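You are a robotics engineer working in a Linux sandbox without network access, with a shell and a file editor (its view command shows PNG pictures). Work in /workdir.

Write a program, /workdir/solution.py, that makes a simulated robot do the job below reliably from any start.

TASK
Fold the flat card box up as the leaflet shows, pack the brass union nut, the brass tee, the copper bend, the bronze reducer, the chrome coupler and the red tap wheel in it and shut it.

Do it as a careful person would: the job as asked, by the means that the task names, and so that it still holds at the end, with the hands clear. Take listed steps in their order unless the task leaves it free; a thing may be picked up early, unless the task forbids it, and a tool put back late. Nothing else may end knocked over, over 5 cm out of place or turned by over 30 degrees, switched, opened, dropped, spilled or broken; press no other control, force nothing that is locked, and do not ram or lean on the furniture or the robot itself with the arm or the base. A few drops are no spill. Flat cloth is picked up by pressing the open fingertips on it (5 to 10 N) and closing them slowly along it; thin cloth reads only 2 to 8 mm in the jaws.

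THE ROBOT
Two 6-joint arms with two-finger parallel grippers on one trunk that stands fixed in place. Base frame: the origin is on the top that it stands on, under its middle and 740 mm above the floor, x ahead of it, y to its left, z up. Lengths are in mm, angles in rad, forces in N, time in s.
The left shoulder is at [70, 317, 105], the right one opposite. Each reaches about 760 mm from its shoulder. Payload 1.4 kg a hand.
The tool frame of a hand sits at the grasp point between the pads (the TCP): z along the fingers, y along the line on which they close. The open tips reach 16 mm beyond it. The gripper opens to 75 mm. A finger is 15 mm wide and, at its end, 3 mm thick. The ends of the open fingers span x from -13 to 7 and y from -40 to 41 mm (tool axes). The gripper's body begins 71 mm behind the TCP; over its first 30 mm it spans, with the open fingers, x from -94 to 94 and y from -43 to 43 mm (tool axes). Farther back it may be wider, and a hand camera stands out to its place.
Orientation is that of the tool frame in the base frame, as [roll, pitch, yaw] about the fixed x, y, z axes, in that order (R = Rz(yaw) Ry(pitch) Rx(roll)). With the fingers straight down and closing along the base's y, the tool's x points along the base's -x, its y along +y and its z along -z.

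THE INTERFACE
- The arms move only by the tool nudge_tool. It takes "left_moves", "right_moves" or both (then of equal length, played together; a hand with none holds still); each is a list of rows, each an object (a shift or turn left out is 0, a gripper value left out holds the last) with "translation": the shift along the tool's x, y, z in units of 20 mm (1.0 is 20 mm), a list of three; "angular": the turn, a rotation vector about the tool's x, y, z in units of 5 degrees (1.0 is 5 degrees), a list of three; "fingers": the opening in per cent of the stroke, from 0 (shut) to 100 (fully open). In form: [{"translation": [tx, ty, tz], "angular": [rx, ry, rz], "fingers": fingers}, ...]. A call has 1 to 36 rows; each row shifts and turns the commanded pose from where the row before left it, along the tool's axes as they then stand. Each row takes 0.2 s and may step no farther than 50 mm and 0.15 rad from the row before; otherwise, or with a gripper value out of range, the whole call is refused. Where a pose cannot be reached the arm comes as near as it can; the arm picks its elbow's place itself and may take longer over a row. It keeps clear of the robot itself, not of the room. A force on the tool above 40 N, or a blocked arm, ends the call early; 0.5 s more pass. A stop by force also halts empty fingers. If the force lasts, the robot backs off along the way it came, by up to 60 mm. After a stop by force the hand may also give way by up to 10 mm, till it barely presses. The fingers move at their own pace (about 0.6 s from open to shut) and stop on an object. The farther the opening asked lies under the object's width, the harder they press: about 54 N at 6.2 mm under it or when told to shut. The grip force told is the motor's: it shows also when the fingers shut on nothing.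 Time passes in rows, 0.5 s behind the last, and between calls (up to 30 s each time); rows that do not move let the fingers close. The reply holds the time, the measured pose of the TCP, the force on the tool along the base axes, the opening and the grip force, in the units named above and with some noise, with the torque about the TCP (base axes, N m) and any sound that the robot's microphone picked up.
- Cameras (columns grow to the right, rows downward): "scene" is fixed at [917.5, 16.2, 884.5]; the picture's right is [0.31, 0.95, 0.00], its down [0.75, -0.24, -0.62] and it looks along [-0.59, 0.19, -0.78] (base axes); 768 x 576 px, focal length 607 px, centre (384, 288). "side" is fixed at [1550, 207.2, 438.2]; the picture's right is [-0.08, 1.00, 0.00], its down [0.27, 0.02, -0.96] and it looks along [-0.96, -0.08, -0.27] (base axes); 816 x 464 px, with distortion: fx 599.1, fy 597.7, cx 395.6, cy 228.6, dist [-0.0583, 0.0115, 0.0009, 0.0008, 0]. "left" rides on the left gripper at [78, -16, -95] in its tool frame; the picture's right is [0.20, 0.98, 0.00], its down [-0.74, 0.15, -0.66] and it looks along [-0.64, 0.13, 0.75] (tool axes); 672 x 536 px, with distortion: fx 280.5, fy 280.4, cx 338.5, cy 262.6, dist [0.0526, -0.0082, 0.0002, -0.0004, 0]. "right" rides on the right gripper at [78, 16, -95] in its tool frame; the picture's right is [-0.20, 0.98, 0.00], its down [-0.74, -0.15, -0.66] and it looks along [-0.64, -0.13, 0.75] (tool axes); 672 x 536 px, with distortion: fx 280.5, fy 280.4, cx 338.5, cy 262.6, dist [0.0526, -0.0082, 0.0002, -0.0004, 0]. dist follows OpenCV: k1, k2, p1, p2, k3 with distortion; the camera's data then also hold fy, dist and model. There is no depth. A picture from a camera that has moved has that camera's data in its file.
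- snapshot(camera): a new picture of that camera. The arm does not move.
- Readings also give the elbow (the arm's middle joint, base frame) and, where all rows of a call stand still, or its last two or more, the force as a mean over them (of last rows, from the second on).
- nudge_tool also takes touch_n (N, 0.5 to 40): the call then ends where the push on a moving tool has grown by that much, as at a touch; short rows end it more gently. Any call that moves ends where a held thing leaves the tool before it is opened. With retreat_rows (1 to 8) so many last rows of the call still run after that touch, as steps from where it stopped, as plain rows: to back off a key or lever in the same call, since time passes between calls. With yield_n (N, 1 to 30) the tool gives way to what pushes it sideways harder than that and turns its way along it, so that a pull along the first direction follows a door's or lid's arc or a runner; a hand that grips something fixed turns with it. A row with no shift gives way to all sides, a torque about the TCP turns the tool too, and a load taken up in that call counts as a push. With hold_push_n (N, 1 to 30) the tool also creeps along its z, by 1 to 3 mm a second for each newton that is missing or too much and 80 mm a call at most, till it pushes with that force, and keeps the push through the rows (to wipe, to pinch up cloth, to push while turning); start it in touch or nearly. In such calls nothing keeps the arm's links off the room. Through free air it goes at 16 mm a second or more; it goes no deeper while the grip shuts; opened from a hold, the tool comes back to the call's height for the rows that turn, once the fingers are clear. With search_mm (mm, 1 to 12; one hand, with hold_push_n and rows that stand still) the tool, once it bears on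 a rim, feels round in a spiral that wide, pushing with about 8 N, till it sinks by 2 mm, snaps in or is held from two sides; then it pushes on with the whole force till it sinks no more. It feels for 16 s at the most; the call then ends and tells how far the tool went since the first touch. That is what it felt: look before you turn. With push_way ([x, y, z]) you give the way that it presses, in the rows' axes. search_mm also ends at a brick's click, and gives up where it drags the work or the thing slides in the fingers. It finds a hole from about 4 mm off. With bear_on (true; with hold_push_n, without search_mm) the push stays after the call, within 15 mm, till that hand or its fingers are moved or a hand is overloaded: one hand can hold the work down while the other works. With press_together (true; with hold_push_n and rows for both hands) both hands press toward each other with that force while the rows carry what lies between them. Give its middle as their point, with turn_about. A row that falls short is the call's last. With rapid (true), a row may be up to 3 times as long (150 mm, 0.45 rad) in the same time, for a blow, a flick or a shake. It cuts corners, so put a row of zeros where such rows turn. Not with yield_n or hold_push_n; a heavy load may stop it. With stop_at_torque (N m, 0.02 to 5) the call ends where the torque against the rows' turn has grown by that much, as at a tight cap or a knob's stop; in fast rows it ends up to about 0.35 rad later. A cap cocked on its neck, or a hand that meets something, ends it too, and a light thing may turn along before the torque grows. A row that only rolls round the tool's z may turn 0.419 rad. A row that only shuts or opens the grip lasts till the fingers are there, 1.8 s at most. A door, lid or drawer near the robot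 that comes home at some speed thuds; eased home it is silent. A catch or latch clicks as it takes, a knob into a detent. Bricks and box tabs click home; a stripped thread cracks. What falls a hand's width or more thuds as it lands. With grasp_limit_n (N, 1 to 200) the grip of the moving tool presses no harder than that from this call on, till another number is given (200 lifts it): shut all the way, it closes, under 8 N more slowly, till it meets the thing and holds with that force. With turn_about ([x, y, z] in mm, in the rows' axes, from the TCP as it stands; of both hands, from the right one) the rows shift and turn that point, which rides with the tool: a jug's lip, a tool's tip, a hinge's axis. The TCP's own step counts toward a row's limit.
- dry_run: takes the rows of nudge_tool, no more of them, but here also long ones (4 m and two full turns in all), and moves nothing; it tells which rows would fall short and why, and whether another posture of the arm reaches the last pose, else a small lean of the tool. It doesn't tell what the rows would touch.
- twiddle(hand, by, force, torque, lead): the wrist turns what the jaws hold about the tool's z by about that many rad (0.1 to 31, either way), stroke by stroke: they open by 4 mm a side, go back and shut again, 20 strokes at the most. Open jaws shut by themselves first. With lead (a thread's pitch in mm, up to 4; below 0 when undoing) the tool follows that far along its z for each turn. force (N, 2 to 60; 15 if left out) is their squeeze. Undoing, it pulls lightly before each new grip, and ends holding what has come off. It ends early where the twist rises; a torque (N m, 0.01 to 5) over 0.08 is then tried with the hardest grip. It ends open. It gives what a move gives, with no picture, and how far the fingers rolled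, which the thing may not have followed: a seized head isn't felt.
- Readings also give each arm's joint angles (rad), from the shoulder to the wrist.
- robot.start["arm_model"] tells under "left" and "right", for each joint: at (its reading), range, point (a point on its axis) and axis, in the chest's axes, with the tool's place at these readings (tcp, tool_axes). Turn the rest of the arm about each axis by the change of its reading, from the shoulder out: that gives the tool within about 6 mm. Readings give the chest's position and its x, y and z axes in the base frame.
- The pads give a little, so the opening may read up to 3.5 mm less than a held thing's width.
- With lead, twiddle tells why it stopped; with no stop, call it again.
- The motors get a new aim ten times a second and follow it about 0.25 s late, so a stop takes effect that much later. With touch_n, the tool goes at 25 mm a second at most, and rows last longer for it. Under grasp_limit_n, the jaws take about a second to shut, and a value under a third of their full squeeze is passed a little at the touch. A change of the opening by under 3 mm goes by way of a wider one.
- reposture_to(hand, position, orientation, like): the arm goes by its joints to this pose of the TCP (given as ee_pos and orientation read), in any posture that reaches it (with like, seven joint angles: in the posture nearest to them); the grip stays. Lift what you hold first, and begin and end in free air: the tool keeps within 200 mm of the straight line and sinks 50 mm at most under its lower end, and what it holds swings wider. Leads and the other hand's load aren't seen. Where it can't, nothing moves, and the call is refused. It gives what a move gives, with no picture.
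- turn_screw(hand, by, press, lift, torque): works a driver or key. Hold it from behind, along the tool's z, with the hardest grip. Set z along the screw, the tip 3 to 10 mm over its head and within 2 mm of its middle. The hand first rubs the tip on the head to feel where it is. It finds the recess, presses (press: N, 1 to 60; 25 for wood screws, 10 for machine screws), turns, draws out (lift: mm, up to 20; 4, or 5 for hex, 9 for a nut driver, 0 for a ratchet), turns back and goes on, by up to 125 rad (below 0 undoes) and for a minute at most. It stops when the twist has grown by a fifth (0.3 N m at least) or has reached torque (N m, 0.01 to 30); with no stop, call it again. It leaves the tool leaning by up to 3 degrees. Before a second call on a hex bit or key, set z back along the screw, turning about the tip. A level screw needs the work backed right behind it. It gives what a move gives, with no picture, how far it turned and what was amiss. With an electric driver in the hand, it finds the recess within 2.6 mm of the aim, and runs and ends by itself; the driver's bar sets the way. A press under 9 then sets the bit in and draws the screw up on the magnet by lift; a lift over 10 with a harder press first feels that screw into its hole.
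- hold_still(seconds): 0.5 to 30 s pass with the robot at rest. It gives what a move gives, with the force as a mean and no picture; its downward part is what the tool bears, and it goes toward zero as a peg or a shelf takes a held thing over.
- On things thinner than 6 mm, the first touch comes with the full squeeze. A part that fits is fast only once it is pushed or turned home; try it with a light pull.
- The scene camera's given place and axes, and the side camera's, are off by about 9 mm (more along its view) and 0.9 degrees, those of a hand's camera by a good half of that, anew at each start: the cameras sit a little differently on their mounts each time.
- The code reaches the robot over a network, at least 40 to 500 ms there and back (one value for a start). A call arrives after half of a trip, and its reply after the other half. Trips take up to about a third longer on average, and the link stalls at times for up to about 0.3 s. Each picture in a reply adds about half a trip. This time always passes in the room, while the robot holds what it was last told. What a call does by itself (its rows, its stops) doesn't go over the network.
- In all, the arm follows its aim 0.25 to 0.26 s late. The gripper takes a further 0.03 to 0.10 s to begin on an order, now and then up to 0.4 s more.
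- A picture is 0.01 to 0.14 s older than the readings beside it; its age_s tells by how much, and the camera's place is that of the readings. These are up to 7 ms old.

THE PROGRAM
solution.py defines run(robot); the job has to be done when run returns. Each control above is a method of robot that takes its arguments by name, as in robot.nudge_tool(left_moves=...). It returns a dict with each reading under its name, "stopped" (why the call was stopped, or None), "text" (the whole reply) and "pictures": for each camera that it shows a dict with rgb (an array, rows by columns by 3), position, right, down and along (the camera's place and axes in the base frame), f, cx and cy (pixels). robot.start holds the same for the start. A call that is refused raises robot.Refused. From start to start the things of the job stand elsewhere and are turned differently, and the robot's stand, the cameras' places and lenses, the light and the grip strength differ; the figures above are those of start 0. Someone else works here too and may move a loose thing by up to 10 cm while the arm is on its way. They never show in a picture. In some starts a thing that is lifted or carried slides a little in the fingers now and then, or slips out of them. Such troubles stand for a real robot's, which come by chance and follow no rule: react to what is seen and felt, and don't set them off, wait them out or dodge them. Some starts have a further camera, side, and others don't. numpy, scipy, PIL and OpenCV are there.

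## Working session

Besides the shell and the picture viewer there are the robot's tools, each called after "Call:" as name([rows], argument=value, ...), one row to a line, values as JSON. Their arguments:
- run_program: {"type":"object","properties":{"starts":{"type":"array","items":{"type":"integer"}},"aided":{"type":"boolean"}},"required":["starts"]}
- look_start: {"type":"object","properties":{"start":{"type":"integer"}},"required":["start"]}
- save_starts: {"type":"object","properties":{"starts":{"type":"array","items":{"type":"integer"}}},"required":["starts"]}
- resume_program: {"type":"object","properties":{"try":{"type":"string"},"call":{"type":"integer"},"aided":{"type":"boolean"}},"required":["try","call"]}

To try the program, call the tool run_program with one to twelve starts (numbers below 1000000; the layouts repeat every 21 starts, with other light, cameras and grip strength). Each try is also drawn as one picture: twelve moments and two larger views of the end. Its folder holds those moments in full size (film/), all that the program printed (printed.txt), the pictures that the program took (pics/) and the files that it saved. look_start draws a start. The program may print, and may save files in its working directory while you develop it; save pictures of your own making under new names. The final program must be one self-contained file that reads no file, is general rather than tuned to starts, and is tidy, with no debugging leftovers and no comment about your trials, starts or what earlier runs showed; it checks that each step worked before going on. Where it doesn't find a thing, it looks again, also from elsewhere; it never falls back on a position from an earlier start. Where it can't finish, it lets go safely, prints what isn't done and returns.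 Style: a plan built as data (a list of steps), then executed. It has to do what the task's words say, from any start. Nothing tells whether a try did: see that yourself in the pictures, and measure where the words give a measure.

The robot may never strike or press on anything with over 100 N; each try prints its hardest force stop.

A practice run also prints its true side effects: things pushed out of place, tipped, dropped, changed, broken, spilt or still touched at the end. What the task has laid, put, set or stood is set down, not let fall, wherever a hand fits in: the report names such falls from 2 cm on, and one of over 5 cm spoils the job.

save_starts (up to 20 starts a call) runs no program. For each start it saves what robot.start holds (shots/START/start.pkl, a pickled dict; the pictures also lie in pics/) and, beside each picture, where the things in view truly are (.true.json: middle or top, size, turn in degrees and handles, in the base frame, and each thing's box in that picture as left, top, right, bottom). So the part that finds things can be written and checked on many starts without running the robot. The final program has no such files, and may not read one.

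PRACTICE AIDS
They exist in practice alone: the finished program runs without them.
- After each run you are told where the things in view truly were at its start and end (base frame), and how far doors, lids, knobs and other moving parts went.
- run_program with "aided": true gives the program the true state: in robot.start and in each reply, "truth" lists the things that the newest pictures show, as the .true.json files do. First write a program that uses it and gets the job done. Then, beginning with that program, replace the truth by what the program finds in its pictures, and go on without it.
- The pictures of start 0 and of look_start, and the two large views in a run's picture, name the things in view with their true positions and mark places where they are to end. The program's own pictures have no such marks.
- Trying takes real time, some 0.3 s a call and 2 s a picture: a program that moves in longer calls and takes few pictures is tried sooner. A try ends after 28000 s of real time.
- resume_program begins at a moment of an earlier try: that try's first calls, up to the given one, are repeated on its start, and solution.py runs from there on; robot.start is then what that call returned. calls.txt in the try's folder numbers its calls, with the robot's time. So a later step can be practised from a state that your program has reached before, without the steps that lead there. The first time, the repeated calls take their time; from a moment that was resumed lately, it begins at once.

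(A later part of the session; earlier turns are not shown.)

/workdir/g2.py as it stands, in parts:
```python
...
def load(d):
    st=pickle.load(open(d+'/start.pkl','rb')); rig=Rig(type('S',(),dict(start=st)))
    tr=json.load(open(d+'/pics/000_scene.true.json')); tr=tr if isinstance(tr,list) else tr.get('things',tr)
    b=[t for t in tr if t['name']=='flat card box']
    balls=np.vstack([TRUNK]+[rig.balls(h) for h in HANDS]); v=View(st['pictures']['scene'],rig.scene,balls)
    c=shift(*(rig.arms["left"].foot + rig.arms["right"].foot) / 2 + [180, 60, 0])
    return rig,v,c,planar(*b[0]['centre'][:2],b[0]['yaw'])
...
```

View /workdir/runs/090_start5007/film.png

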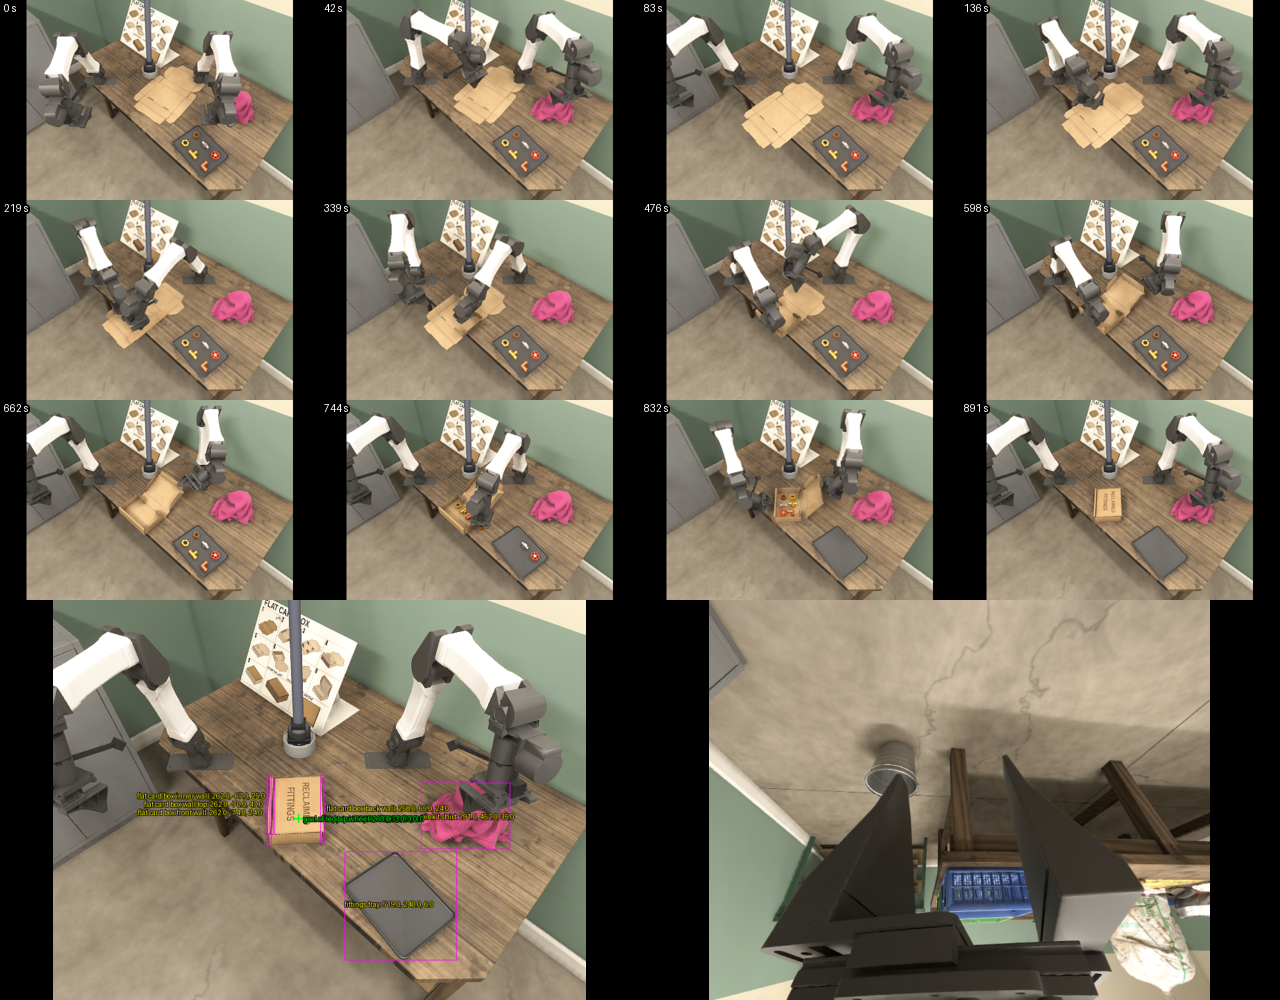

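View /workdir/runs/090_start5006/film.png

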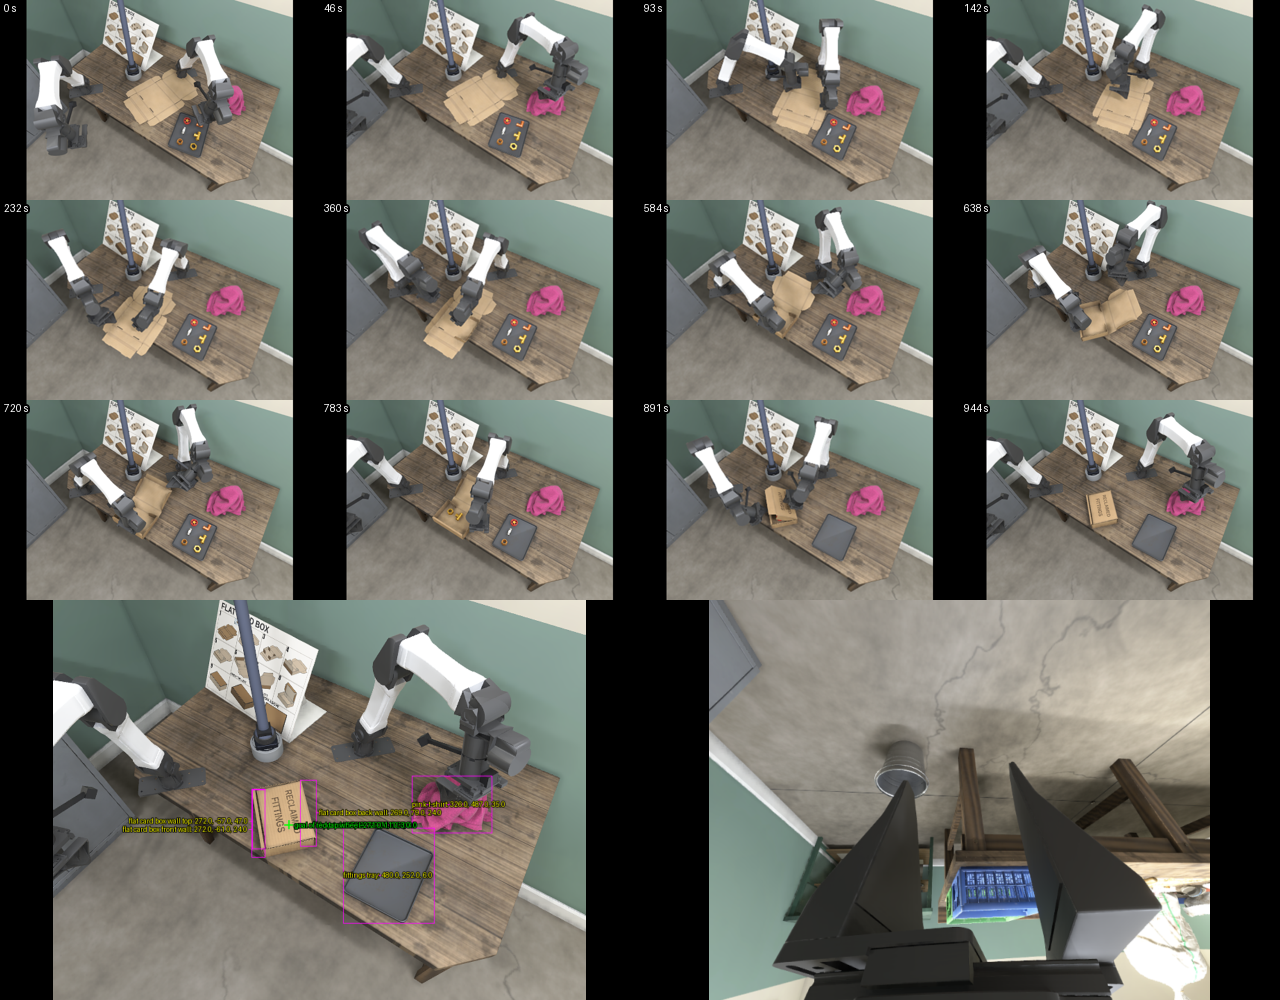

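```bash
cd /workdir; cat moved.py; for r in 082 083 088; do python3 moved.py $r; done 2>&1 | cut -c1-220 | head -60; python3 - <<'E'
import pickle,numpy as np,glob
from prog import *
np.set_printoptions(precision=1,suppress=True,linewidth=200)
for d in sorted(glob.glob('runs/08[238]*/log.pkl')):
    L,R=pickle.load(open(d,'rb')); X=[r for r in R if r['step']==14 and r['h']=='right']
    if not X: continue
    f=open(d[:-7]+'replies.pkl','rb'); pickle.load(f); i=0; clicks=[]
    while i<X[-1]['call']:
        n,k,r=pickle.load(f); i+=1
        if 'click' in r['text']: clicks.append((i,r['text'].count('click')))
    hard=[r for r in X if r['push'][2]<-25][0]; top=[r for r in X if -21<r['push'][2]<-19][0]
    print(d[5:18],'hard',hard['F'],'|F| %.0f z %.1f'%(norm(hard['F']),hard['at'][2,3]),'top |F| %.0f z %.1f'%(norm(top['F']),top['at'][2,3]),'clicks',[(c-hard['call'],n) for c,n in clicks],'top at +%d'%(top['call']-hard['call']))
E
```

```text
"jumps of loose things between views"
import pickle,numpy as np,sys,glob
for a in sys.argv[1:]:
  for d in sorted(glob.glob('/workdir/runs/'+a+'*')):
    try: L,R=pickle.load(open(d+'/log.pkl','rb'))
    except Exception as e: continue
    last={}; o=[]
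    for v in L:
        for n,t in v['truth'].items():
            if n.startswith('flat card box ') or 'centre' not in t: continue
            c=np.array(t['centre'][:2])
            if n in last:
                m=np.linalg.norm(c-last[n][0]); s=v['step']
                own=(n=='flat card box' and (s in (1,15,16,17,18,19,21,29))) or (s is not None and 22<=s<=27 and m>120)
                if m>(8 if n!='flat card box' else 10) and not own: o.append('%s %d mm (steps %s-%s)'%(n.split()[-1],m,last[n][1],s))
            last[n]=c,v['step']
    print(d.split('/')[-1],'; '.join(o))
082_start1008 bend 105 mm (steps 24-24); reducer 9 mm (steps 25-25); coupler 9 mm (steps 26-26); wheel 97 mm (steps 27-27); nut 93 mm (steps 29-29); tee 54 mm (steps 29-29); bend 21 mm (steps 29-29); reducer 101 mm (step
082_start1012 bend 107 mm (steps 24-24); wheel 105 mm (steps 27-27); nut 90 mm (steps 29-29); tee 54 mm (steps 29-29); bend 17 mm (steps 29-29); reducer 100 mm (steps 29-29); coupler 70 mm (steps 29-29); wheel 48 mm (ste
082_start1014 bend 105 mm (steps 24-24); wheel 103 mm (steps 27-27); nut 94 mm (steps 29-29); tee 55 mm (steps 29-29); bend 18 mm (steps 29-29); reducer 104 mm (steps 29-29); coupler 72 mm (steps 29-29); wheel 49 mm (ste
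082_start1020 bend 108 mm (steps 24-24); wheel 101 mm (steps 27-27); nut 96 mm (steps 29-29); tee 58 mm (steps 29-29); bend 25 mm (steps 29-29); reducer 104 mm (steps 29-29); coupler 76 mm (steps 29-29); wheel 50 mm (ste
082_start1022 tee 80 mm (steps 23-23); bend 66 mm (steps 24-24); bend 115 mm (steps 24-24); wheel 104 mm (steps 27-27); nut 99 mm (steps 29-29); tee 61 mm (steps 29-29); bend 36 mm (steps 29-29); reducer 111 mm (steps 29
082_start1023 bend 112 mm (steps 24-24); wheel 103 mm (steps 27-27); nut 93 mm (steps 29-29); tee 56 mm (steps 29-29); bend 26 mm (steps 29-29); reducer 104 mm (steps 29-29); coupler 75 mm (steps 29-29); wheel 50 mm (ste
082_start1024 bend 110 mm (steps 24-24); wheel 99 mm (steps 27-27); nut 98 mm (steps 29-29); tee 57 mm (steps 29-29); bend 24 mm (steps 29-29); reducer 106 mm (steps 29-29); coupler 76 mm (steps 29-29); wheel 48 mm (step
082_start1026 bend 101 mm (steps 24-24); coupler 100 mm (steps 26-26); coupler 8 mm (steps 26-26); nut 96 mm (steps 29-29); tee 57 mm (steps 29-29); bend 21 mm (steps 29-29); reducer 71 mm (steps 29-29); coupler 48 mm (s
082_start1027 bend 108 mm (steps 24-24); coupler 102 mm (steps 26-26); nut 96 mm (steps 29-29); tee 58 mm (steps 29-29); bend 20 mm (steps 29-29); reducer 72 mm (steps 29-29); coupler 49 mm (steps 29-29); wheel 108 mm (s
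083_start2017 bend 106 mm (steps 24-24); wheel 100 mm (steps 27-27); nut 94 mm (steps 29-29); tee 57 mm (steps 29-29); bend 20 mm (steps 29-29); reducer 103 mm (steps 29-29); coupler 69 mm (steps 29-29); wheel 43 mm (ste
083_start2018 bend 110 mm (steps 24-24); wheel 101 mm (steps 27-27); nut 96 mm (steps 29-29); tee 57 mm (steps 29-29); bend 24 mm (steps 29-29); reducer 104 mm (steps 29-29); coupler 73 mm (steps 29-29); wheel 49 mm (ste
083_start2019 bend 105 mm (steps 24-24); coupler 8 mm (steps 26-26); wheel 99 mm (steps 27-27); nut 94 mm (steps 29-29); tee 57 mm (steps 29-29); bend 23 mm (steps 29-29); reducer 106 mm (steps 29-29); coupler 74 mm (ste
083_start2021 bend 103 mm (steps 24-24); coupler 8 mm (steps 26-26); wheel 97 mm (steps 27-27); nut 96 mm (steps 29-29); tee 57 mm (steps 29-29); bend 25 mm (steps 29-29); reducer 109 mm (steps 29-29); coupler 77 mm (ste
083_start2023 bend 113 mm (steps 24-24); reducer 12 mm (steps 25-25); wheel 31 mm (steps 27-27); nut 89 mm (steps 29-29); tee 50 mm (steps 29-29); bend 21 mm (steps 29-29); reducer 89 mm (steps 29-29); coupler 65 mm (ste
083_start2024 bend 103 mm (steps 24-24); bend 12 mm (steps 24-24); reducer 110 mm (steps 25-25); wheel 100 mm (steps 27-27); nut 89 mm (steps 29-29); tee 52 mm (steps 29-29); bend 22 mm (steps 29-29); reducer 99 mm (step
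083_start2025 bend 108 mm (steps 24-24); wheel 99 mm (steps 27-27); nut 98 mm (steps 29-29); tee 59 mm (steps 29-29); bend 26 mm (steps 29-29); reducer 110 mm (steps 29-29); coupler 78 mm (steps 29-29); wheel 47 mm (step
083_start2026 
083_start2027 bend 104 mm (steps 24-24); wheel 98 mm (steps 27-27); nut 91 mm (steps 29-29); tee 54 mm (steps 29-29); bend 23 mm (steps 29-29); reducer 100 mm (steps 29-29); coupler 70 mm (steps 29-29); wheel 50 mm (step
088_start2021 nut 57 mm (steps 22-22); tee 8 mm (steps 22-22); tee 8 mm (steps 23-23); bend 104 mm (steps 24-24); bend 10 mm (steps 24-24); wheel 98 mm (steps 27-27); nut 92 mm (steps 29-29); tee 56 mm (steps 29-29); ben
088_start2024 bend 102 mm (steps 24-24); reducer 113 mm (steps 25-25); wheel 106 mm (steps 27-27); nut 94 mm (steps 29-29); tee 57 mm (steps 29-29); bend 17 mm (steps 29-29); reducer 101 mm (steps 29-29); coupler 71 mm (
088_start2026 bend 107 mm (steps 24-24); wheel 103 mm (steps 27-27); nut 87 mm (steps 29-29); tee 49 mm (steps 29-29); bend 23 mm (steps 29-29); reducer 98 mm (steps 29-29); coupler 70 mm (steps 29-29); wheel 49 mm (step
088_start3038 bend 105 mm (steps 24-24); reducer 11 mm (steps 25-25); coupler 8 mm (steps 26-26); wheel 104 mm (steps 27-27); nut 95 mm (steps 29-29); tee 59 mm (steps 29-29); bend 23 mm (steps 29-29); reducer 106 mm (st
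088_start3042 nut 25 mm (steps 22-22); tee 10 mm (steps 22-22); nut 10 mm (steps 22-22); nut 17 mm (steps 22-22); tee 11 mm (steps 22-22); bend 13 mm (steps 22-22); reducer 17 mm (steps 22-22); coupler 14 mm (steps 22-22
088_start3050 bend 106 mm (steps 24-24); wheel 102 mm (steps 27-27); nut 94 mm (steps 29-29); tee 54 mm (steps 29-29); bend 23 mm (steps 29-29); reducer 102 mm (steps 29-29); coupler 74 mm (steps 29-29); wheel 50 mm (ste
088_start3052 bend 104 mm (steps 24-24); wheel 104 mm (steps 27-27); nut 96 mm (steps 29-29); tee 57 mm (steps 29-29); bend 30 mm (steps 29-29); reducer 103 mm (steps 29-29); coupler 77 mm (steps 29-29); wheel 56 mm (ste
088_start3054 bend 106 mm (steps 24-24); wheel 102 mm (steps 27-27); nut 95 mm (steps 29-29); tee 55 mm (steps 29-29); bend 24 mm (steps 29-29); reducer 110 mm (steps 29-29); coupler 79 mm (steps 29-29); wheel 55 mm (ste
088_start3084 tee 10 mm (steps 23-23); bend 96 mm (steps 24-24); bend 8 mm (steps 24-24); reducer 12 mm (steps 25-25); wheel 95 mm (steps 27-27); wheel 11 mm (steps 27-27); nut 97 mm (steps 29-29); tee 56 mm (steps 29-29
082_start1008 hard [ 0.  -0.3 21.2] |F| 21 z 0.7 top |F| 22 z 46.0 clicks [(0, 2)] top at +6
082_start1012 hard [ 0.  -1.1 23.3] |F| 23 z 10.3 top |F| 20 z 44.0 clicks [(6, 2)] top at +6
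082_start1014 hard [-0.3  0.3 24.9] |F| 25 z 12.2 top |F| 23 z 45.6 clicks [(0, 2)] top at +6
082_start1020 hard [ 2.  -2.8 25.6] |F| 26 z 9.9 top |F| 19 z 43.4 clicks [(6, 2)] top at +6
082_start1022 hard [-0.5 -0.  19.5] |F| 20 z -0.1 top |F| 18 z 44.5 clicks [(0, 2)] top at +6
082_start1023 hard [ 2.5 -1.  26.4] |F| 27 z 12.9 top |F| 23 z 44.7 clicks [(6, 2)] top at +6
082_start1024 hard [-1.8 -0.8 21.5] |F| 22 z 0.9 top |F| 22 z 44.9 clicks [(0, 2)] top at +6
082_start1026 hard [-2.2 -0.7 20.3] |F| 20 z 0.4 top |F| 20 z 45.7 clicks [(0, 2)] top at +6
082_start1027 hard [-0.6 -0.  25.2] |F| 25 z 16.0 top |F| 20 z 44.6 clicks [(6, 2)] top at +6
083_start2017 hard [-1.2 -0.8 25.6] |F| 26 z 12.6 top |F| 22 z 44.3 clicks [(6, 2)] top at +6
083_start2018 hard [-2.1  0.  25.5] |F| 26 z 16.1 top |F| 20 z 45.0 clicks [(2, 2)] top at +6
083_start2019 hard [ 0.   0.  28.2] |F| 28 z 16.9 top |F| 22 z 45.6 clicks [(6, 2)] top at +6
083_start2021 hard [ 1.  -2.  25.9] |F| 26 z 11.4 top |F| 21 z 44.6 clicks [(6, 2)] top at +6
083_start2023 hard [-0.4 -2.6 21.6] |F| 22 z 1.6 top |F| 21 z 43.4 clicks [(0, 2)] top at +6
083_start2024 hard [-1.  -1.  27.1] |F| 27 z 14.9 top |F| 19 z 44.6 clicks [(6, 2)] top at +6
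083_start2025 hard [ 0.7 -1.3 21.2] |F| 21 z 0.4 top |F| 21 z 45.3 clicks [(0, 2)] top at +6
083_start2027 hard [-0.4 -0.6 27.4] |F| 27 z 16.7 top |F| 22 z 44.6 clicks [(0, 2)] top at +6
088_start2021 hard [ 2.1 -1.7 21.2] |F| 21 z 0.1 top |F| 22 z 44.2 clicks [(0, 2)] top at +6
088_start2024 hard [-1.  -1.5 27. ] |F| 27 z 15.1 top |F| 20 z 44.2 clicks [(6, 2)] top at +6
088_start2026 hard [ 0.  -1.5 24.8] |F| 25 z 12.6 top |F| 20 z 45.0 clicks [(6, 2)] top at +6
088_start3038 hard [-0.7  0.1 26. ] |F| 26 z 13.3 top |F| 21 z 44.9 clicks [(6, 2)] top at +6
088_start3042 hard [-0.6 -1.5 25. ] |F| 25 z 11.9 top |F| 20 z 43.6 clicks [(6, 2)] top at +6
088_start3050 hard [ 0.3 -0.2 19.7] |F| 20 z 0.6 top |F| 22 z 45.0 clicks [(0, 2)] top at +6
088_start3052 hard [ 0.6 -2.3 27.5] |F| 28 z 17.2 top |F| 23 z 46.2 clicks [(0, 2)] top at +6
088_start3054 hard [ 0.3 -0.8 21.8] |F| 22 z 1.4 top |F| 22 z 46.1 clicks [(0, 2)] top at +6
088_start3084 hard [-0.4 -0.4 20.4] |F| 20 z -0.3 top |F| 20 z 43.3 clicks [(0, 2)] top at +6
```

```bash
cd /workdir; wc -l src/*.py; cat src/f_blank.py
```

```text
  277 src/a_core.py
  117 src/b_box.py
  254 src/c_sight.py
   93 src/d_fittings.py
  182 src/e_rig.py
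  162 src/f_blank.py
   69 src/g_look.py
  235 src/h_walls.py
  133 src/i_lid.py
  154 src/k_pack.py
  112 src/l_shut.py
   38 src/x_recover.py
   84 src/y_plan.py
 1910 total
# ---------------------------------------------------------------- finding and placing the blank

# Ways to look at the blank: height of the tips; heading and way of leaning, from the arm's own bearing; lean.
FIRST_LOOKS = [(140, 0, 0, 15), (110, 5, -60, 20), (50, 10, 0, 5), (110, 40, 40, 22)]
CLOSER_LOOKS = [(120, 0, 0, 15), (80, 0, 65, 30), (80, 0, -65, 30), (80, 0, 0, 35), (80, -65, 0, 12), (80, 65, 0, 12)]
AT_EDGE = planar(-55, 29, 0)
PARKING = {"left": (20, 330), "right": (-25, 330)}


def looking_at(target, R, height):
    """The pose of a hand, turned by R, in which its camera shows the target clear of the fingers."""
    eye, ray = R @ [78, 0, -111], R @ [-sin(24), 0, cos(24)]
    return pose(target - eye - ray * (target[2] - height - eye[2]) / ray[2], R)


def bearing_from(rig, hand, point):
    """The compass direction, in the box frame, in which an arm reaches for that point."""
    return bearing(point - apply(inv(rig.box), rig.arms[hand].foot))


def park(rig, hand, width=75):
    way, radius = PARKING[hand]
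    place = rig.arms[hand].foot + radius * compass(way) + 170 * UP
    rig.travel(hand, inv(rig.box) @ pose(place, upright(way, 15)), width)


def search_from_afar(rig):
    """Find the box again in the scene camera's picture."""
    frame, quality = search_box(rig.view("scene"), rig.box, rig.angles)
    if quality < 0.15:
        raise Failed("the box is not to be seen")
    rig.box = frame


def sight_blank(rig, hand, goal):
    """Look at the flat blank from that pose, if there is room; the sighting, or None."""
    if rig.crowding(hand, [rig.arms[hand].solve(rig.box @ goal)[0]], 75) > 100:
        return None
    rig.travel(hand, goal, 75)
    rig.wait(0.5)
    view = rig.view(hand)
    camera = find_camera(view, rig.box)
    if camera is None:
        camera = find_camera(view, find_box([view], rig.box, {}, 104, 10, finest=5)[0])
    return None if camera is None else Sighting(hand, rig.joints(hand), view, camera, len(rig.placements))


def take_sightings(rig, looks):
    """Look at the flat blank with both hands, and correct the arms' models and the box frame by it."""
    sightings, target = list(rig.sightings), np.array([0, 10, 0])
    for hand in HANDS:
        way = bearing_from(rig, hand, target)
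        goals = (looking_at(target, leaning(way + heading, way + toward, lean), z) for z, heading, toward, lean in looks)
        sightings += filter(None, [sight_blank(rig, hand, goal) for goal in goals])
        park(rig, hand)
    while all(sum(s.hand == hand and s.placement == len(rig.placements) for s in sightings) >= 2 for hand in HANDS):
        errors, frames, misses = fit_arms(rig.arms, sightings, rig.placements + [rig.box])
        if max(misses) < 2.5:
            break
        del sightings[np.argmax(misses)]
    else:
        raise Failed("too few looks at the blank agree")
    for hand in HANDS:
        rig.arms[hand].errors = errors[hand]
    rig.sightings, rig.placements, rig.box = sightings, frames, frames[-1]
    for s in sightings:
        s.view.pose = frames[s.placement] @ s.camera
    rig.table = find_table([(s.view, frames[s.placement]) for s in sightings], rig.arms)


def survey(rig, middle):
    """Look for the blank around that place with each hand's camera, from high up."""
    target = (inv(rig.box) @ middle)[:3, 3]
    for hand in HANDS:
        rig.travel(hand, looking_at(target, upright(bearing_from(rig, hand, target), 15), 180), 75)
        view = rig.view(hand)
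        park(rig, hand)
        frame = search_blank(view, middle)
        if find_camera(view, frame) is not None:
            rig.box = frame
            return


def find_blank(rig):
    rig.box = middle = shift(*(rig.arms["left"].foot + rig.arms["right"].foot) / 2 + [180, 60, 0])
    for hand in HANDS:
        start = rig.aim(hand)
        rig.move(**{hand: shift(z=max(185 - start[2, 3], 0)) @ start})
    for hand in HANDS:
        park(rig, hand)
    view = rig.view("scene")
    rig.box = search_blank(view, middle)
    camera = find_camera(view, rig.box)
    if camera is None:
        survey(rig, middle)
    take_sightings(rig, FIRST_LOOKS)
    if camera is not None:
        rig.scene = rig.box @ camera


def slide(rig, goal):
    """Press two shut hands on the card and draw it toward a frame, as far as the table bears them."""
    move = inv(rig.box) @ goal

    def spot(hand, place, share=0):
        point = apply(blend(np.eye(4), move, share), [*place, CARD])
        return pose(point, upright(bearing_from(rig, hand, point), 4))

    def borne(hand, place):
        """The largest share of the move that leaves a hand over the table; the card lags behind the hands."""
        return max((share for share in np.arange(0.05, 1.3, 0.05)
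                    if (inv(rig.table) @ rig.box @ spot(hand, place, share))[1, 3] > 15), default=0)

    def merit(place):
        arm = rig.arms["right"]
        room = rig.robot_gap("right", arm.balls(arm.solve(rig.box @ spot("right", place))[0], 0))
        return min(room, 14) + 10 * borne("right", place)

    flat = not rig.angles
    places = {"left": (118, 50) if flat else (70, 200)}
    rig.travel("left", shift(z=35) @ spot("left", places["left"]), 0)
    places["right"] = max([(-118, 50), (-118, 15), (-118, -20), (-115, -55)], key=merit) if flat else (-30, 10)
    rig.travel("right", shift(z=35) @ spot("right", places["right"]), 0)
    share = min(borne(*item) for item in places.items())
    starts, ends = ({hand: spot(hand, places[hand], t) for hand in HANDS} for t in (0, share))
    press = -4 * UP
    pulls = {hand: press + 1.8 * unit((ends[hand] - starts[hand])[:3, 3]) for hand in HANDS}
    rig.move(step=15, **{h: [shift(z=3) @ starts[h], (starts[h], press)] for h in HANDS})
    rig.move(step=12, **{h: [(starts[h], pulls[h]), (ends[h], pulls[h])] for h in HANDS})
    rig.move(step=15, **{h: [ends[h], shift(z=85) @ ends[h]] for h in HANDS})
    rig.box = rig.box @ blend(np.eye(4), move, 0.7 * share)


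def at_edge(rig, slack=1.0):
    miss = inv(rig.table @ AT_EDGE) @ rig.box
    return abs(miss[0, 3]) < 12 * slack and abs(miss[1, 3]) < 5 * slack and abs(yaw_of(miss)) < 2.5 * slack


def bring_to_edge(rig):
    """Slide the blank till its front hangs over the table's edge, where fingers get under it."""
    for _ in range(7):
        if at_edge(rig):
            return
        slide(rig, rig.table @ AT_EDGE)
        rig.box, quality = find_box([rig.view(hand) for hand in HANDS], rig.box, rig.angles, 56, 12)
        if quality < 0.25:
            for hand in HANDS:
                park(rig, hand)
            search_from_afar(rig)
    raise Failed("the blank does not come to the table's edge")


def measured(rig):
    """Whether the arms have been measured against the blank where it now lies."""
    return rig.table is not None and np.allclose(rig.placements[-1], rig.box)


def measure_arms(rig):
    for hand in HANDS:
        park(rig, hand)
    keep_track(rig, ["scene", *HANDS])
    take_sightings(rig, CLOSER_LOOKS)
```

```bash
cd /workdir; cat src/h_walls.py; cat src/y_plan.py
```

```text
# ---------------------------------------------------------------- folding the walls

SIGN = {"left": -1, "right": 1}
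FRONT_HINGE = np.array([0, -69.2, CARD / 2])


def rays(way, angle):
    """For a panel that lay flat toward way and is raised by angle: the way out along it, and its inner normal."""
    return cos(angle) * compass(way) + sin(angle) * UP, cos(angle) * UP - sin(angle) * compass(way)


def let_go_of_card(rig):
    if rig.pinching:
        rig.move(grip={"right": 32}, right=pose([*rig.at("right")[:2, 3], PINCH[2, 3]], PINCH[:3, :3]))
    if rig.holder:
        rig.lift_off(rig.holder, 70)
    rig.holder, rig.pinching = None, False


def hold_down(rig, hand, place, R, force):
    """Press shut fingers on the card at the table's edge, so that the other hand can work on it."""
    spot = pose([*place, CARD], R)
    if rig.holder == hand:
        way = [rig.aim(hand), shift(z=12) @ rig.aim(hand), shift(z=12) @ spot]
    else:
        if rig.holder:
            other = rig.holder
            let_go_of_card(rig)
            rig.travel(other, LOOKOUTS[OTHER[other] + " flank"][1], 0)
        rig.travel(hand, shift(z=65) @ spot, 0)
        if not locate(rig, [rig.view(h) for h in HANDS]) or not at_edge(rig, 2.5):
            bring_to_edge(rig)
            rig.travel(hand, shift(z=65) @ spot, 0)
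        way = [shift(z=3) @ spot]
    rig.move(**{hand: way + [(spot, -force * UP)]})
    rig.holder = hand


def raise_side(rig, side):
    """Get a finger under the overhanging end of a side and fold it well past upright, since it springs back."""
    s, hand, way, opening = SIGN[side], OTHER[side], 90 - 90 * SIGN[side], 38

    def stage(angle):
        slant = np.clip(angle, 45, 85)
        (out, normal), (shaft, across) = rays(way, angle), rays(way, slant)
        tip = np.array([s * 96.5, np.interp(angle, [20, 90], [-58, -45]), CARD / 2])
        tip += 45 * out - 22 * shaft if angle <= 45 else np.interp(angle, [45, 90, 135], [23, 27, 32]) * out
        tip -= np.interp(angle, [90, 135], [1.5, 3]) * normal
        push = normal * np.interp(angle, [0, 5, 10, 20, 45, 80, 95, 135], [0, 2, 3.5, 4, 4, 5, 6.5, 7.5])
        push -= out * np.interp(angle, [0, 5, 10, 20, 30, 45, 90, 135], [0, 3, 5, 4, 2.5, 0, 0, -3])
        R = leaning(-90, way + 180, 90 - slant) @ turn("y", -22 if s > 0 else -5)
        return pose(tip + across * opening / 2, R), push

    hold_down(rig, side, (-15 * s, 10), leaning(-80, 0, 33) if s > 0 else leaning(-90, -140, 33), 24)
    first = max(rig.angles.get(side + " side", 0) - 15, 0)
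    start = stage(first)[0]
    entry = start @ shift(z=-45) if first else shift(x=30 * s) @ start
    rig.travel(hand, shift(20 * s, -5, 55) @ entry, opening)
    rig.move(step=15, **{hand: [entry, entry, entry, start]})
    rig.move(step=7, **{hand: [start] + [stage(a) for a in (3, 5, 8, *range(10, 46, 5)) if a > first]})
    rig.follow(hand, [stage(a) for a in (45, 65, 85, 105, 120, 132, 141, 141) if a > first], 10, 4)
    rig.wait(1.5)
    rig.move(step=12, **{hand: [stage(a)[0] for a in (115, 95, 80)] + [stage(80)[0] @ shift(z=-45)]})


def fold_ear(rig, side, end):
    """Sweep an ear of a raised side inward with shut fingers; end is -1 at the front and 1 at the back."""
    s, hand = SIGN[side], OTHER[side]

    def stage(angle, height=None):
        R, radius, stand_off, low = leaning(90 * end, 0, np.interp(angle, [30, 90], [27, 8])), 35, 7, 16
        force = np.interp(angle, [-20, 0, 20, 90, 150, 170], [0, 2, 1.5, 1, 1.5, 2.5])
        if s > 0:
            pitch = np.interp(angle, [90, 160], [38, 15]) if end > 0 else 20
            R = leaning(-90, 180, np.interp(angle, [40, 110], [30, 0])) @ turn("y", -pitch)
            radius = 37 if end > 0 else np.interp(angle, [40, 110], [44, 38])
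            stand_off = np.interp(angle, [40, 90, 130], [7, 10 if end > 0 else 13, 8.5])
            low = 16 if end > 0 else np.interp(angle, [40, 90], [16, 22])
        out, normal = np.array([[-sin(angle), cos(angle), 0], [-cos(angle), -sin(angle), 0]]) * [s, end, 1]
        hinge = np.array([s * np.interp(angle, [0, 90, 150], [96, 99, 102]), 65.8 * end, height or low])
        return pose(hinge + radius * out - stand_off * normal, R), force * normal

    if rig.holder != side or rig.aim(side)[1, 3] > 12 or abs(rig.aim(side)[0, 3] + 15) < 8:
        hold_down(rig, side, *(((-45, 0), leaning(-80, 0, 30)) if s > 0 else ((10, 10), leaning(-90, -140, 30))), 19)
    first = max(rig.angles.get(f"{side} {'back' if end > 0 else 'front'} ear", 0) - 40, -40)
    rig.travel(hand, stage(first, 75)[0], 0)
    rig.move(step=25, **{hand: stage(first)[0]})
    last = 160 + 20 * end
    rig.follow(hand, [stage(a) for a in (*range(-20, last + 1, 20), last) if a > first], 10, 3)
    rig.wait(1)
    back = [stage(135), stage(110), stage(100, 70)] if end > 0 else [stage(105), stage(95, 70)]
    rig.move(step=15, **{hand: [T for T, _ in back]})


def straighten_side(rig, side):
    """Push a side back up that has leant outward while its ears were folded."""
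    s, hand = SIGN[side], OTHER[side]
    R = leaning(-90, 180, 6) @ turn("y", -20) if s > 0 else leaning(-90, 0, 8)
    rig.travel(hand, pose([135 * s, 0, 70], R), 0)
    rig.move(step=20, **{hand: [pose([x * s, 0, z], R) for x, z in ((135, 25), (105, 25), (135, 70))]})


def raise_front(rig):
    """Get shut fingers under the overhanging front panels and swing them up about the floor's crease."""
    def stage(angle):
        (out, normal), (shaft, across) = rays(-90, angle), rays(-90, np.interp(angle, [40, 90], [40, 80]))
        tip = FRONT_HINGE + [-10, 0, 0] + (93 * out - 22 * shaft if angle <= 40 else 71 * out) - 1.5 * normal - 4 * across
        push = normal * np.interp(angle, [0, 5, 15, 25, 90], [0, 2, 3.5, 2.5, 3.5])
        push -= out * np.interp(angle, [0, 5, 15, 30, 40], [0, 2, 3, 1, 0])
        return pose(tip, pointing([np.interp(angle, [40, 90], [0.55, 0.15]), 0, 0] - shaft, across)), push

    rig.travel("right", pose([-170, -120, 110], leaning(-60, 30, 20)), 0)
    hold_down(rig, "left", (5, 22), leaning(-150, -90, 38), 24)
    start = stage(0)[0]
    rig.travel("right", shift(0, -45, 40) @ start, 0)
    rig.move(step=18, right=[shift(y=-40) @ start, start])
    rig.move(step=9, right=[stage(a) for a in (3, 5, 8, *range(10, 40, 5), *range(40, 91, 10))])
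    rig.wait(1)
    rig.move(step=20, right=[stage(70)[0], shift(0, -45, 10) @ stage(45)[0]])


def hold_back_wall(rig):
    if rig.holder != "left" or rig.aim("left")[1, 3] < 80:
        hold_down(rig, "left", (0, 95), leaning(-125, -90, 35), 20)


def crease_wall_top(rig):
    """Slip the jaws over the raised panels down to the wall's top crease, and roll them to break it."""
    def stage(wall, slant, force=0, back=None):
        (out, normal), (shaft, across) = rays(-90, wall), rays(-90, slant)
        tip = FRONT_HINGE + [-30, 0, 0] + 43 * out + (1.5 * normal - 3 * across if back is None else back * shaft)
        return pose(tip, leaning(0, 90, 90 - slant) @ turn("y", -np.interp(slant, [45, 100], [25, 0]))), -force * normal

    hold_back_wall(rig)
    wall = rig.angles["front wall"]
    slant = wall + rig.angles.get("wall top", 0)
    rig.travel("right", shift(z=-12) @ stage(wall, slant, back=80)[0], 50)
    rig.move(step=15, right=[stage(wall, slant, back=70), stage(wall, slant, back=0)])
    rig.grip("right", 6)
    for stages in ([(45, 65, 4), (35, 85, 6)], [(28, 110, 6), (26, 130, 6)]):
        rig.move(step=6, angle=0.06, right=[stage(*s) for s in stages])
        rig.wait(1.5)
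    rig.move(step=10, right=[stage(35, 115, 2), stage(45, 105)])
    rig.move(step=15, grip={"right": 42}, right=stage(45, 105, back=60))


def astride_front(opening, height, force=0, lean=0):
    """The outer finger lies against the upright front wall with its tip at that height, the other is inside."""
    R = leaning(0, 90, lean)
    return pose([-10, -70.7, height] + R[:, 1] * opening / 2, R), np.array([0, 1.0, -force])


def roll_inner_wall(rig):
    """Bring the front wall upright and the inner wall over the ears, so that the jaws end astride them."""
    R = leaning(0, 90, 15)

    def stage(slant, wall, force):
        out, normal = rays(-90, slant)
        tip = FRONT_HINGE + [-10, 0, 0] + 45.1 * rays(-90, wall)[0] + 41.7 * out - 1.5 * normal
        return pose(tip - R[:, 1] * 25, R), force * normal

    if rig.angles.get("inner wall", 0) < 15:
        way = [stage(*s) for s in ((95, 42, 0), (115, 58, 1.4), (138, 70, 2.2), (156, 78, 3), (170, 84, 5))]
    else:
        way = [(about(FRONT_HINGE, turn("x", tilt)) @ astride_front(44, 40, 0, 30 - tilt / 2)[0], NO_PUSH)
               for tilt in (50, 35, 20, 0)]
    rig.travel("right", shift(0, -25, 50) @ way[0][0], 44)
    rig.move(right=shift(y=-25) @ way[0][0])
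    rig.move(step=6, right=way + [astride_front(44, 35, 9, 12)])


def fold_inner_wall(rig):
    """Press the inner wall down over the ears with one finger and pinch it to the front wall."""
    hold_back_wall(rig)
    roll_inner_wall(rig)
    for force in (17, 20, 23, 26, 26):
        # The wall drags the ears inward, where they prop it up; they spring back when it is eased.
        rig.move(step=5, grip={"right": 48}, right=astride_front(48, 42, 0, 27))
        rig.move(grip={"right": 41}, right=astride_front(41, 42, 0, 27))
        rig.move(step=6, right=astride_front(41, 35, 9, 15))
        rig.move(step=3, grip={"right": 8}, squeeze=14, right=astride_front(36, 31, force, 15))
        rig.wait(1.5)
        if rig.at("right")[2, 3] < 25:
            rig.angles["inner wall"] = 30
            rig.move(step=5, right=astride_front(26, 8, 10, 15))
            if rig.width("right") < 31:
                break
    else:
        raise Failed("the inner wall does not give way")
    for _ in range(3):
        opening = rig.width("right") + 6
        rig.move(angle=0.08, grip={"right": opening}, squeeze=FULL_SQUEEZE, right=astride_front(opening - 2, 6, 5))
        rig.move(step=4, grip={"right": 8}, right=astride_front(16, 5, 8, 5))
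        rig.wait(1)
        if rig.width("right") < 13:
            break


def inner_wall_down(rig):
    _, y, z = rig.at("right")[:3, 3]
    if z > 18 or y < -72 or not 7 < rig.width("right") < 13:
        return False
    rig.angles.update({"front wall": 89, "wall top": 80, "inner wall": 98, "left side": 88, "right side": 88,
                       "left front ear": 90, "right front ear": 90})
    return True


def seat_tabs(rig):
    """Drag the pinched inner wall down till its tabs catch in the slots, then press them home from above."""
    hold_back_wall(rig)
    if rig.at("right")[2, 3] > 30:
        rig.travel("right", astride_front(26, 68)[0], 38)
        rig.move(step=15, right=astride_front(26, 6)[0])
        rig.move(step=4, grip={"right": 8}, right=astride_front(12, 5, 4))
    rig.grip("right", 18)
    rig.move(step=10, right=astride_front(11, 22))
    rig.grip("right", 8)
    rig.move(right=astride_front(10, 17, 26))
    rig.wait(1.5)
    rig.move(right=astride_front(10, 14, 4))
    rig.grip("right", 30)
    rig.move(step=20, right=astride_front(26, 68)[0])
    on_top = pose([-10, -61.5, 48], upright(-90, 5))
    rig.move(angle=0.14, right=shift(z=20) @ on_top)
    rig.move(step=6, right=[shift(z=3) @ on_top, (on_top, -20 * UP)])
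    rig.wait(0.5)
    rig.move(right=[on_top, shift(z=20) @ on_top])


def tabs_clicked(rig):
    return rig.sounds.count("click") >= 2


def front_locked(rig):
    return creases_stand(rig, ["left corner", "left front", "scene"], {"front wall": (80, 89, 100)}) and tabs_clicked(rig)
# ---------------------------------------------------------------- the plan

Step = namedtuple("Step", "text action check")


def doing(function, *arguments):
    return lambda rig: function(rig, *arguments)


def showing(places, creases):
    return doing(creases_stand, places, creases)


def side_steps(side):
    places = [side + " flank", side + " corner", "scene"]
    return [Step(f"raise the {side} side", doing(raise_side, side), showing(places, {side + " side": (68, 79, 110)}))]


def ear_steps(side):
    places = [side + " flank", side + " corner", "scene"]
    return [
        Step(f"fold in the {side} back ear", doing(fold_ear, side, 1),
             showing(places, {side + " side": (50, 68, 110), side + " back ear": (86, 98, 130)})),
        Step(f"fold in the {side} front ear", doing(fold_ear, side, -1),
             showing(places, {side + " side": (50, 68, 110), side + " front ear": (60, 80, 110)})),
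        Step(f"set the {side} side upright", doing(straighten_side, side), showing(places, {side + " side": (70, 80, 110)})),
    ]


FRONT = ["left corner", "left front", "scene"]
LID = ["left, scene", "by the lid", "right corner"]
PLAN = [
    Step("find the box", find_blank, measured),
    Step("slide it to the table's edge", bring_to_edge, at_edge),
    Step("measure the arms against it", measure_arms, measured),
    *side_steps("left"), *side_steps("right"), *ear_steps("right"), *ear_steps("left"),
    Step("raise the front wall", raise_front, showing(FRONT, {"front wall": (33, 48, 75)})),
    Step("fold the wall's top over", crease_wall_top, showing(FRONT, {"front wall": (20, 42, 75), "wall top": (38, 52, 90)})),
    Step("fold the inner wall down", fold_inner_wall, inner_wall_down),
    Step("press its tabs into the slots", seat_tabs, front_locked),
    Step("raise the back wall and the lid", doing(lift_lid, (112, 229), 94), showing(LID, {"back wall": (24, 39, 50)})),
    Step("fold in the right wing", doing(crease_wing, "right"), showing(LID, {"back wall": (16, 29, 42), "right wing": (60, 78, 130)})),
    Step("fold in the left wing", doing(crease_wing, "left"), showing(LID, {"back wall": (16, 28, 42), "left wing": (60, 78, 130)})),
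    Step("fold in the flap", crease_flap, showing(LID, {"back wall": (0, 16, 40), "flap": (44, 58, 85)})),
    Step("set the right wing upright", doing(press_wing, "right"), showing(LID, {"back wall": (0, 7, 40), "right wing": (86, 93, 130)})),
    Step("set the left wing upright", doing(press_wing, "left"), showing(LID, {"back wall": (0, 6, 40), "left wing": (86, 93, 130)})),
    Step("raise the lid again", doing(lift_lid, (70, 243), 82), showing(LID, {"back wall": (18, 28, 44)})),
    *[Step(f"pack the {name}", doing(pack, name), doing(packed, [name])) for name in FITTINGS],
    Step("see that all six are in the box", pack_the_rest, doing(packed, FITTINGS)),
    Step("swing the lid over", swing_lid, doing(lid_shows, ["over", "sprung back", "ajar"])),
    Step("tuck the flap in", tuck_flap, doing(lid_shows, ["tucked", "shut"])),
    Step("press the lid home", press_lid, doing(lid_shows, ["shut"])),
    Step("take the hands away", clear_hands, hands_clear),
]
TRIES = 4


def carry_out(rig, step):
    """Do a step till its check passes."""
    for _ in range(TRIES):
        try:
            step.action(rig)
            if step.check(rig):
                return
            print(f"Not yet done: {step.text}.")
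        except Failed as trouble:
            print(f"Trouble in the step '{step.text}': {trouble}.")
            back_off(rig)
            with suppress(Failed):
                if step.check(rig):
                    return
    raise GiveUp(f"the step '{step.text}' does not work")


def run(robot):
    rig = Rig(robot)
    for index, step in enumerate(PLAN):
        try:
            carry_out(rig, step)
        except GiveUp as reason:
            let_go(rig)
            print(f"Stopped, as {reason}. Not done:", "; ".join(left.text for left in PLAN[index:]) + ".")
            return
    print("The box is folded, packed and shut.")
```

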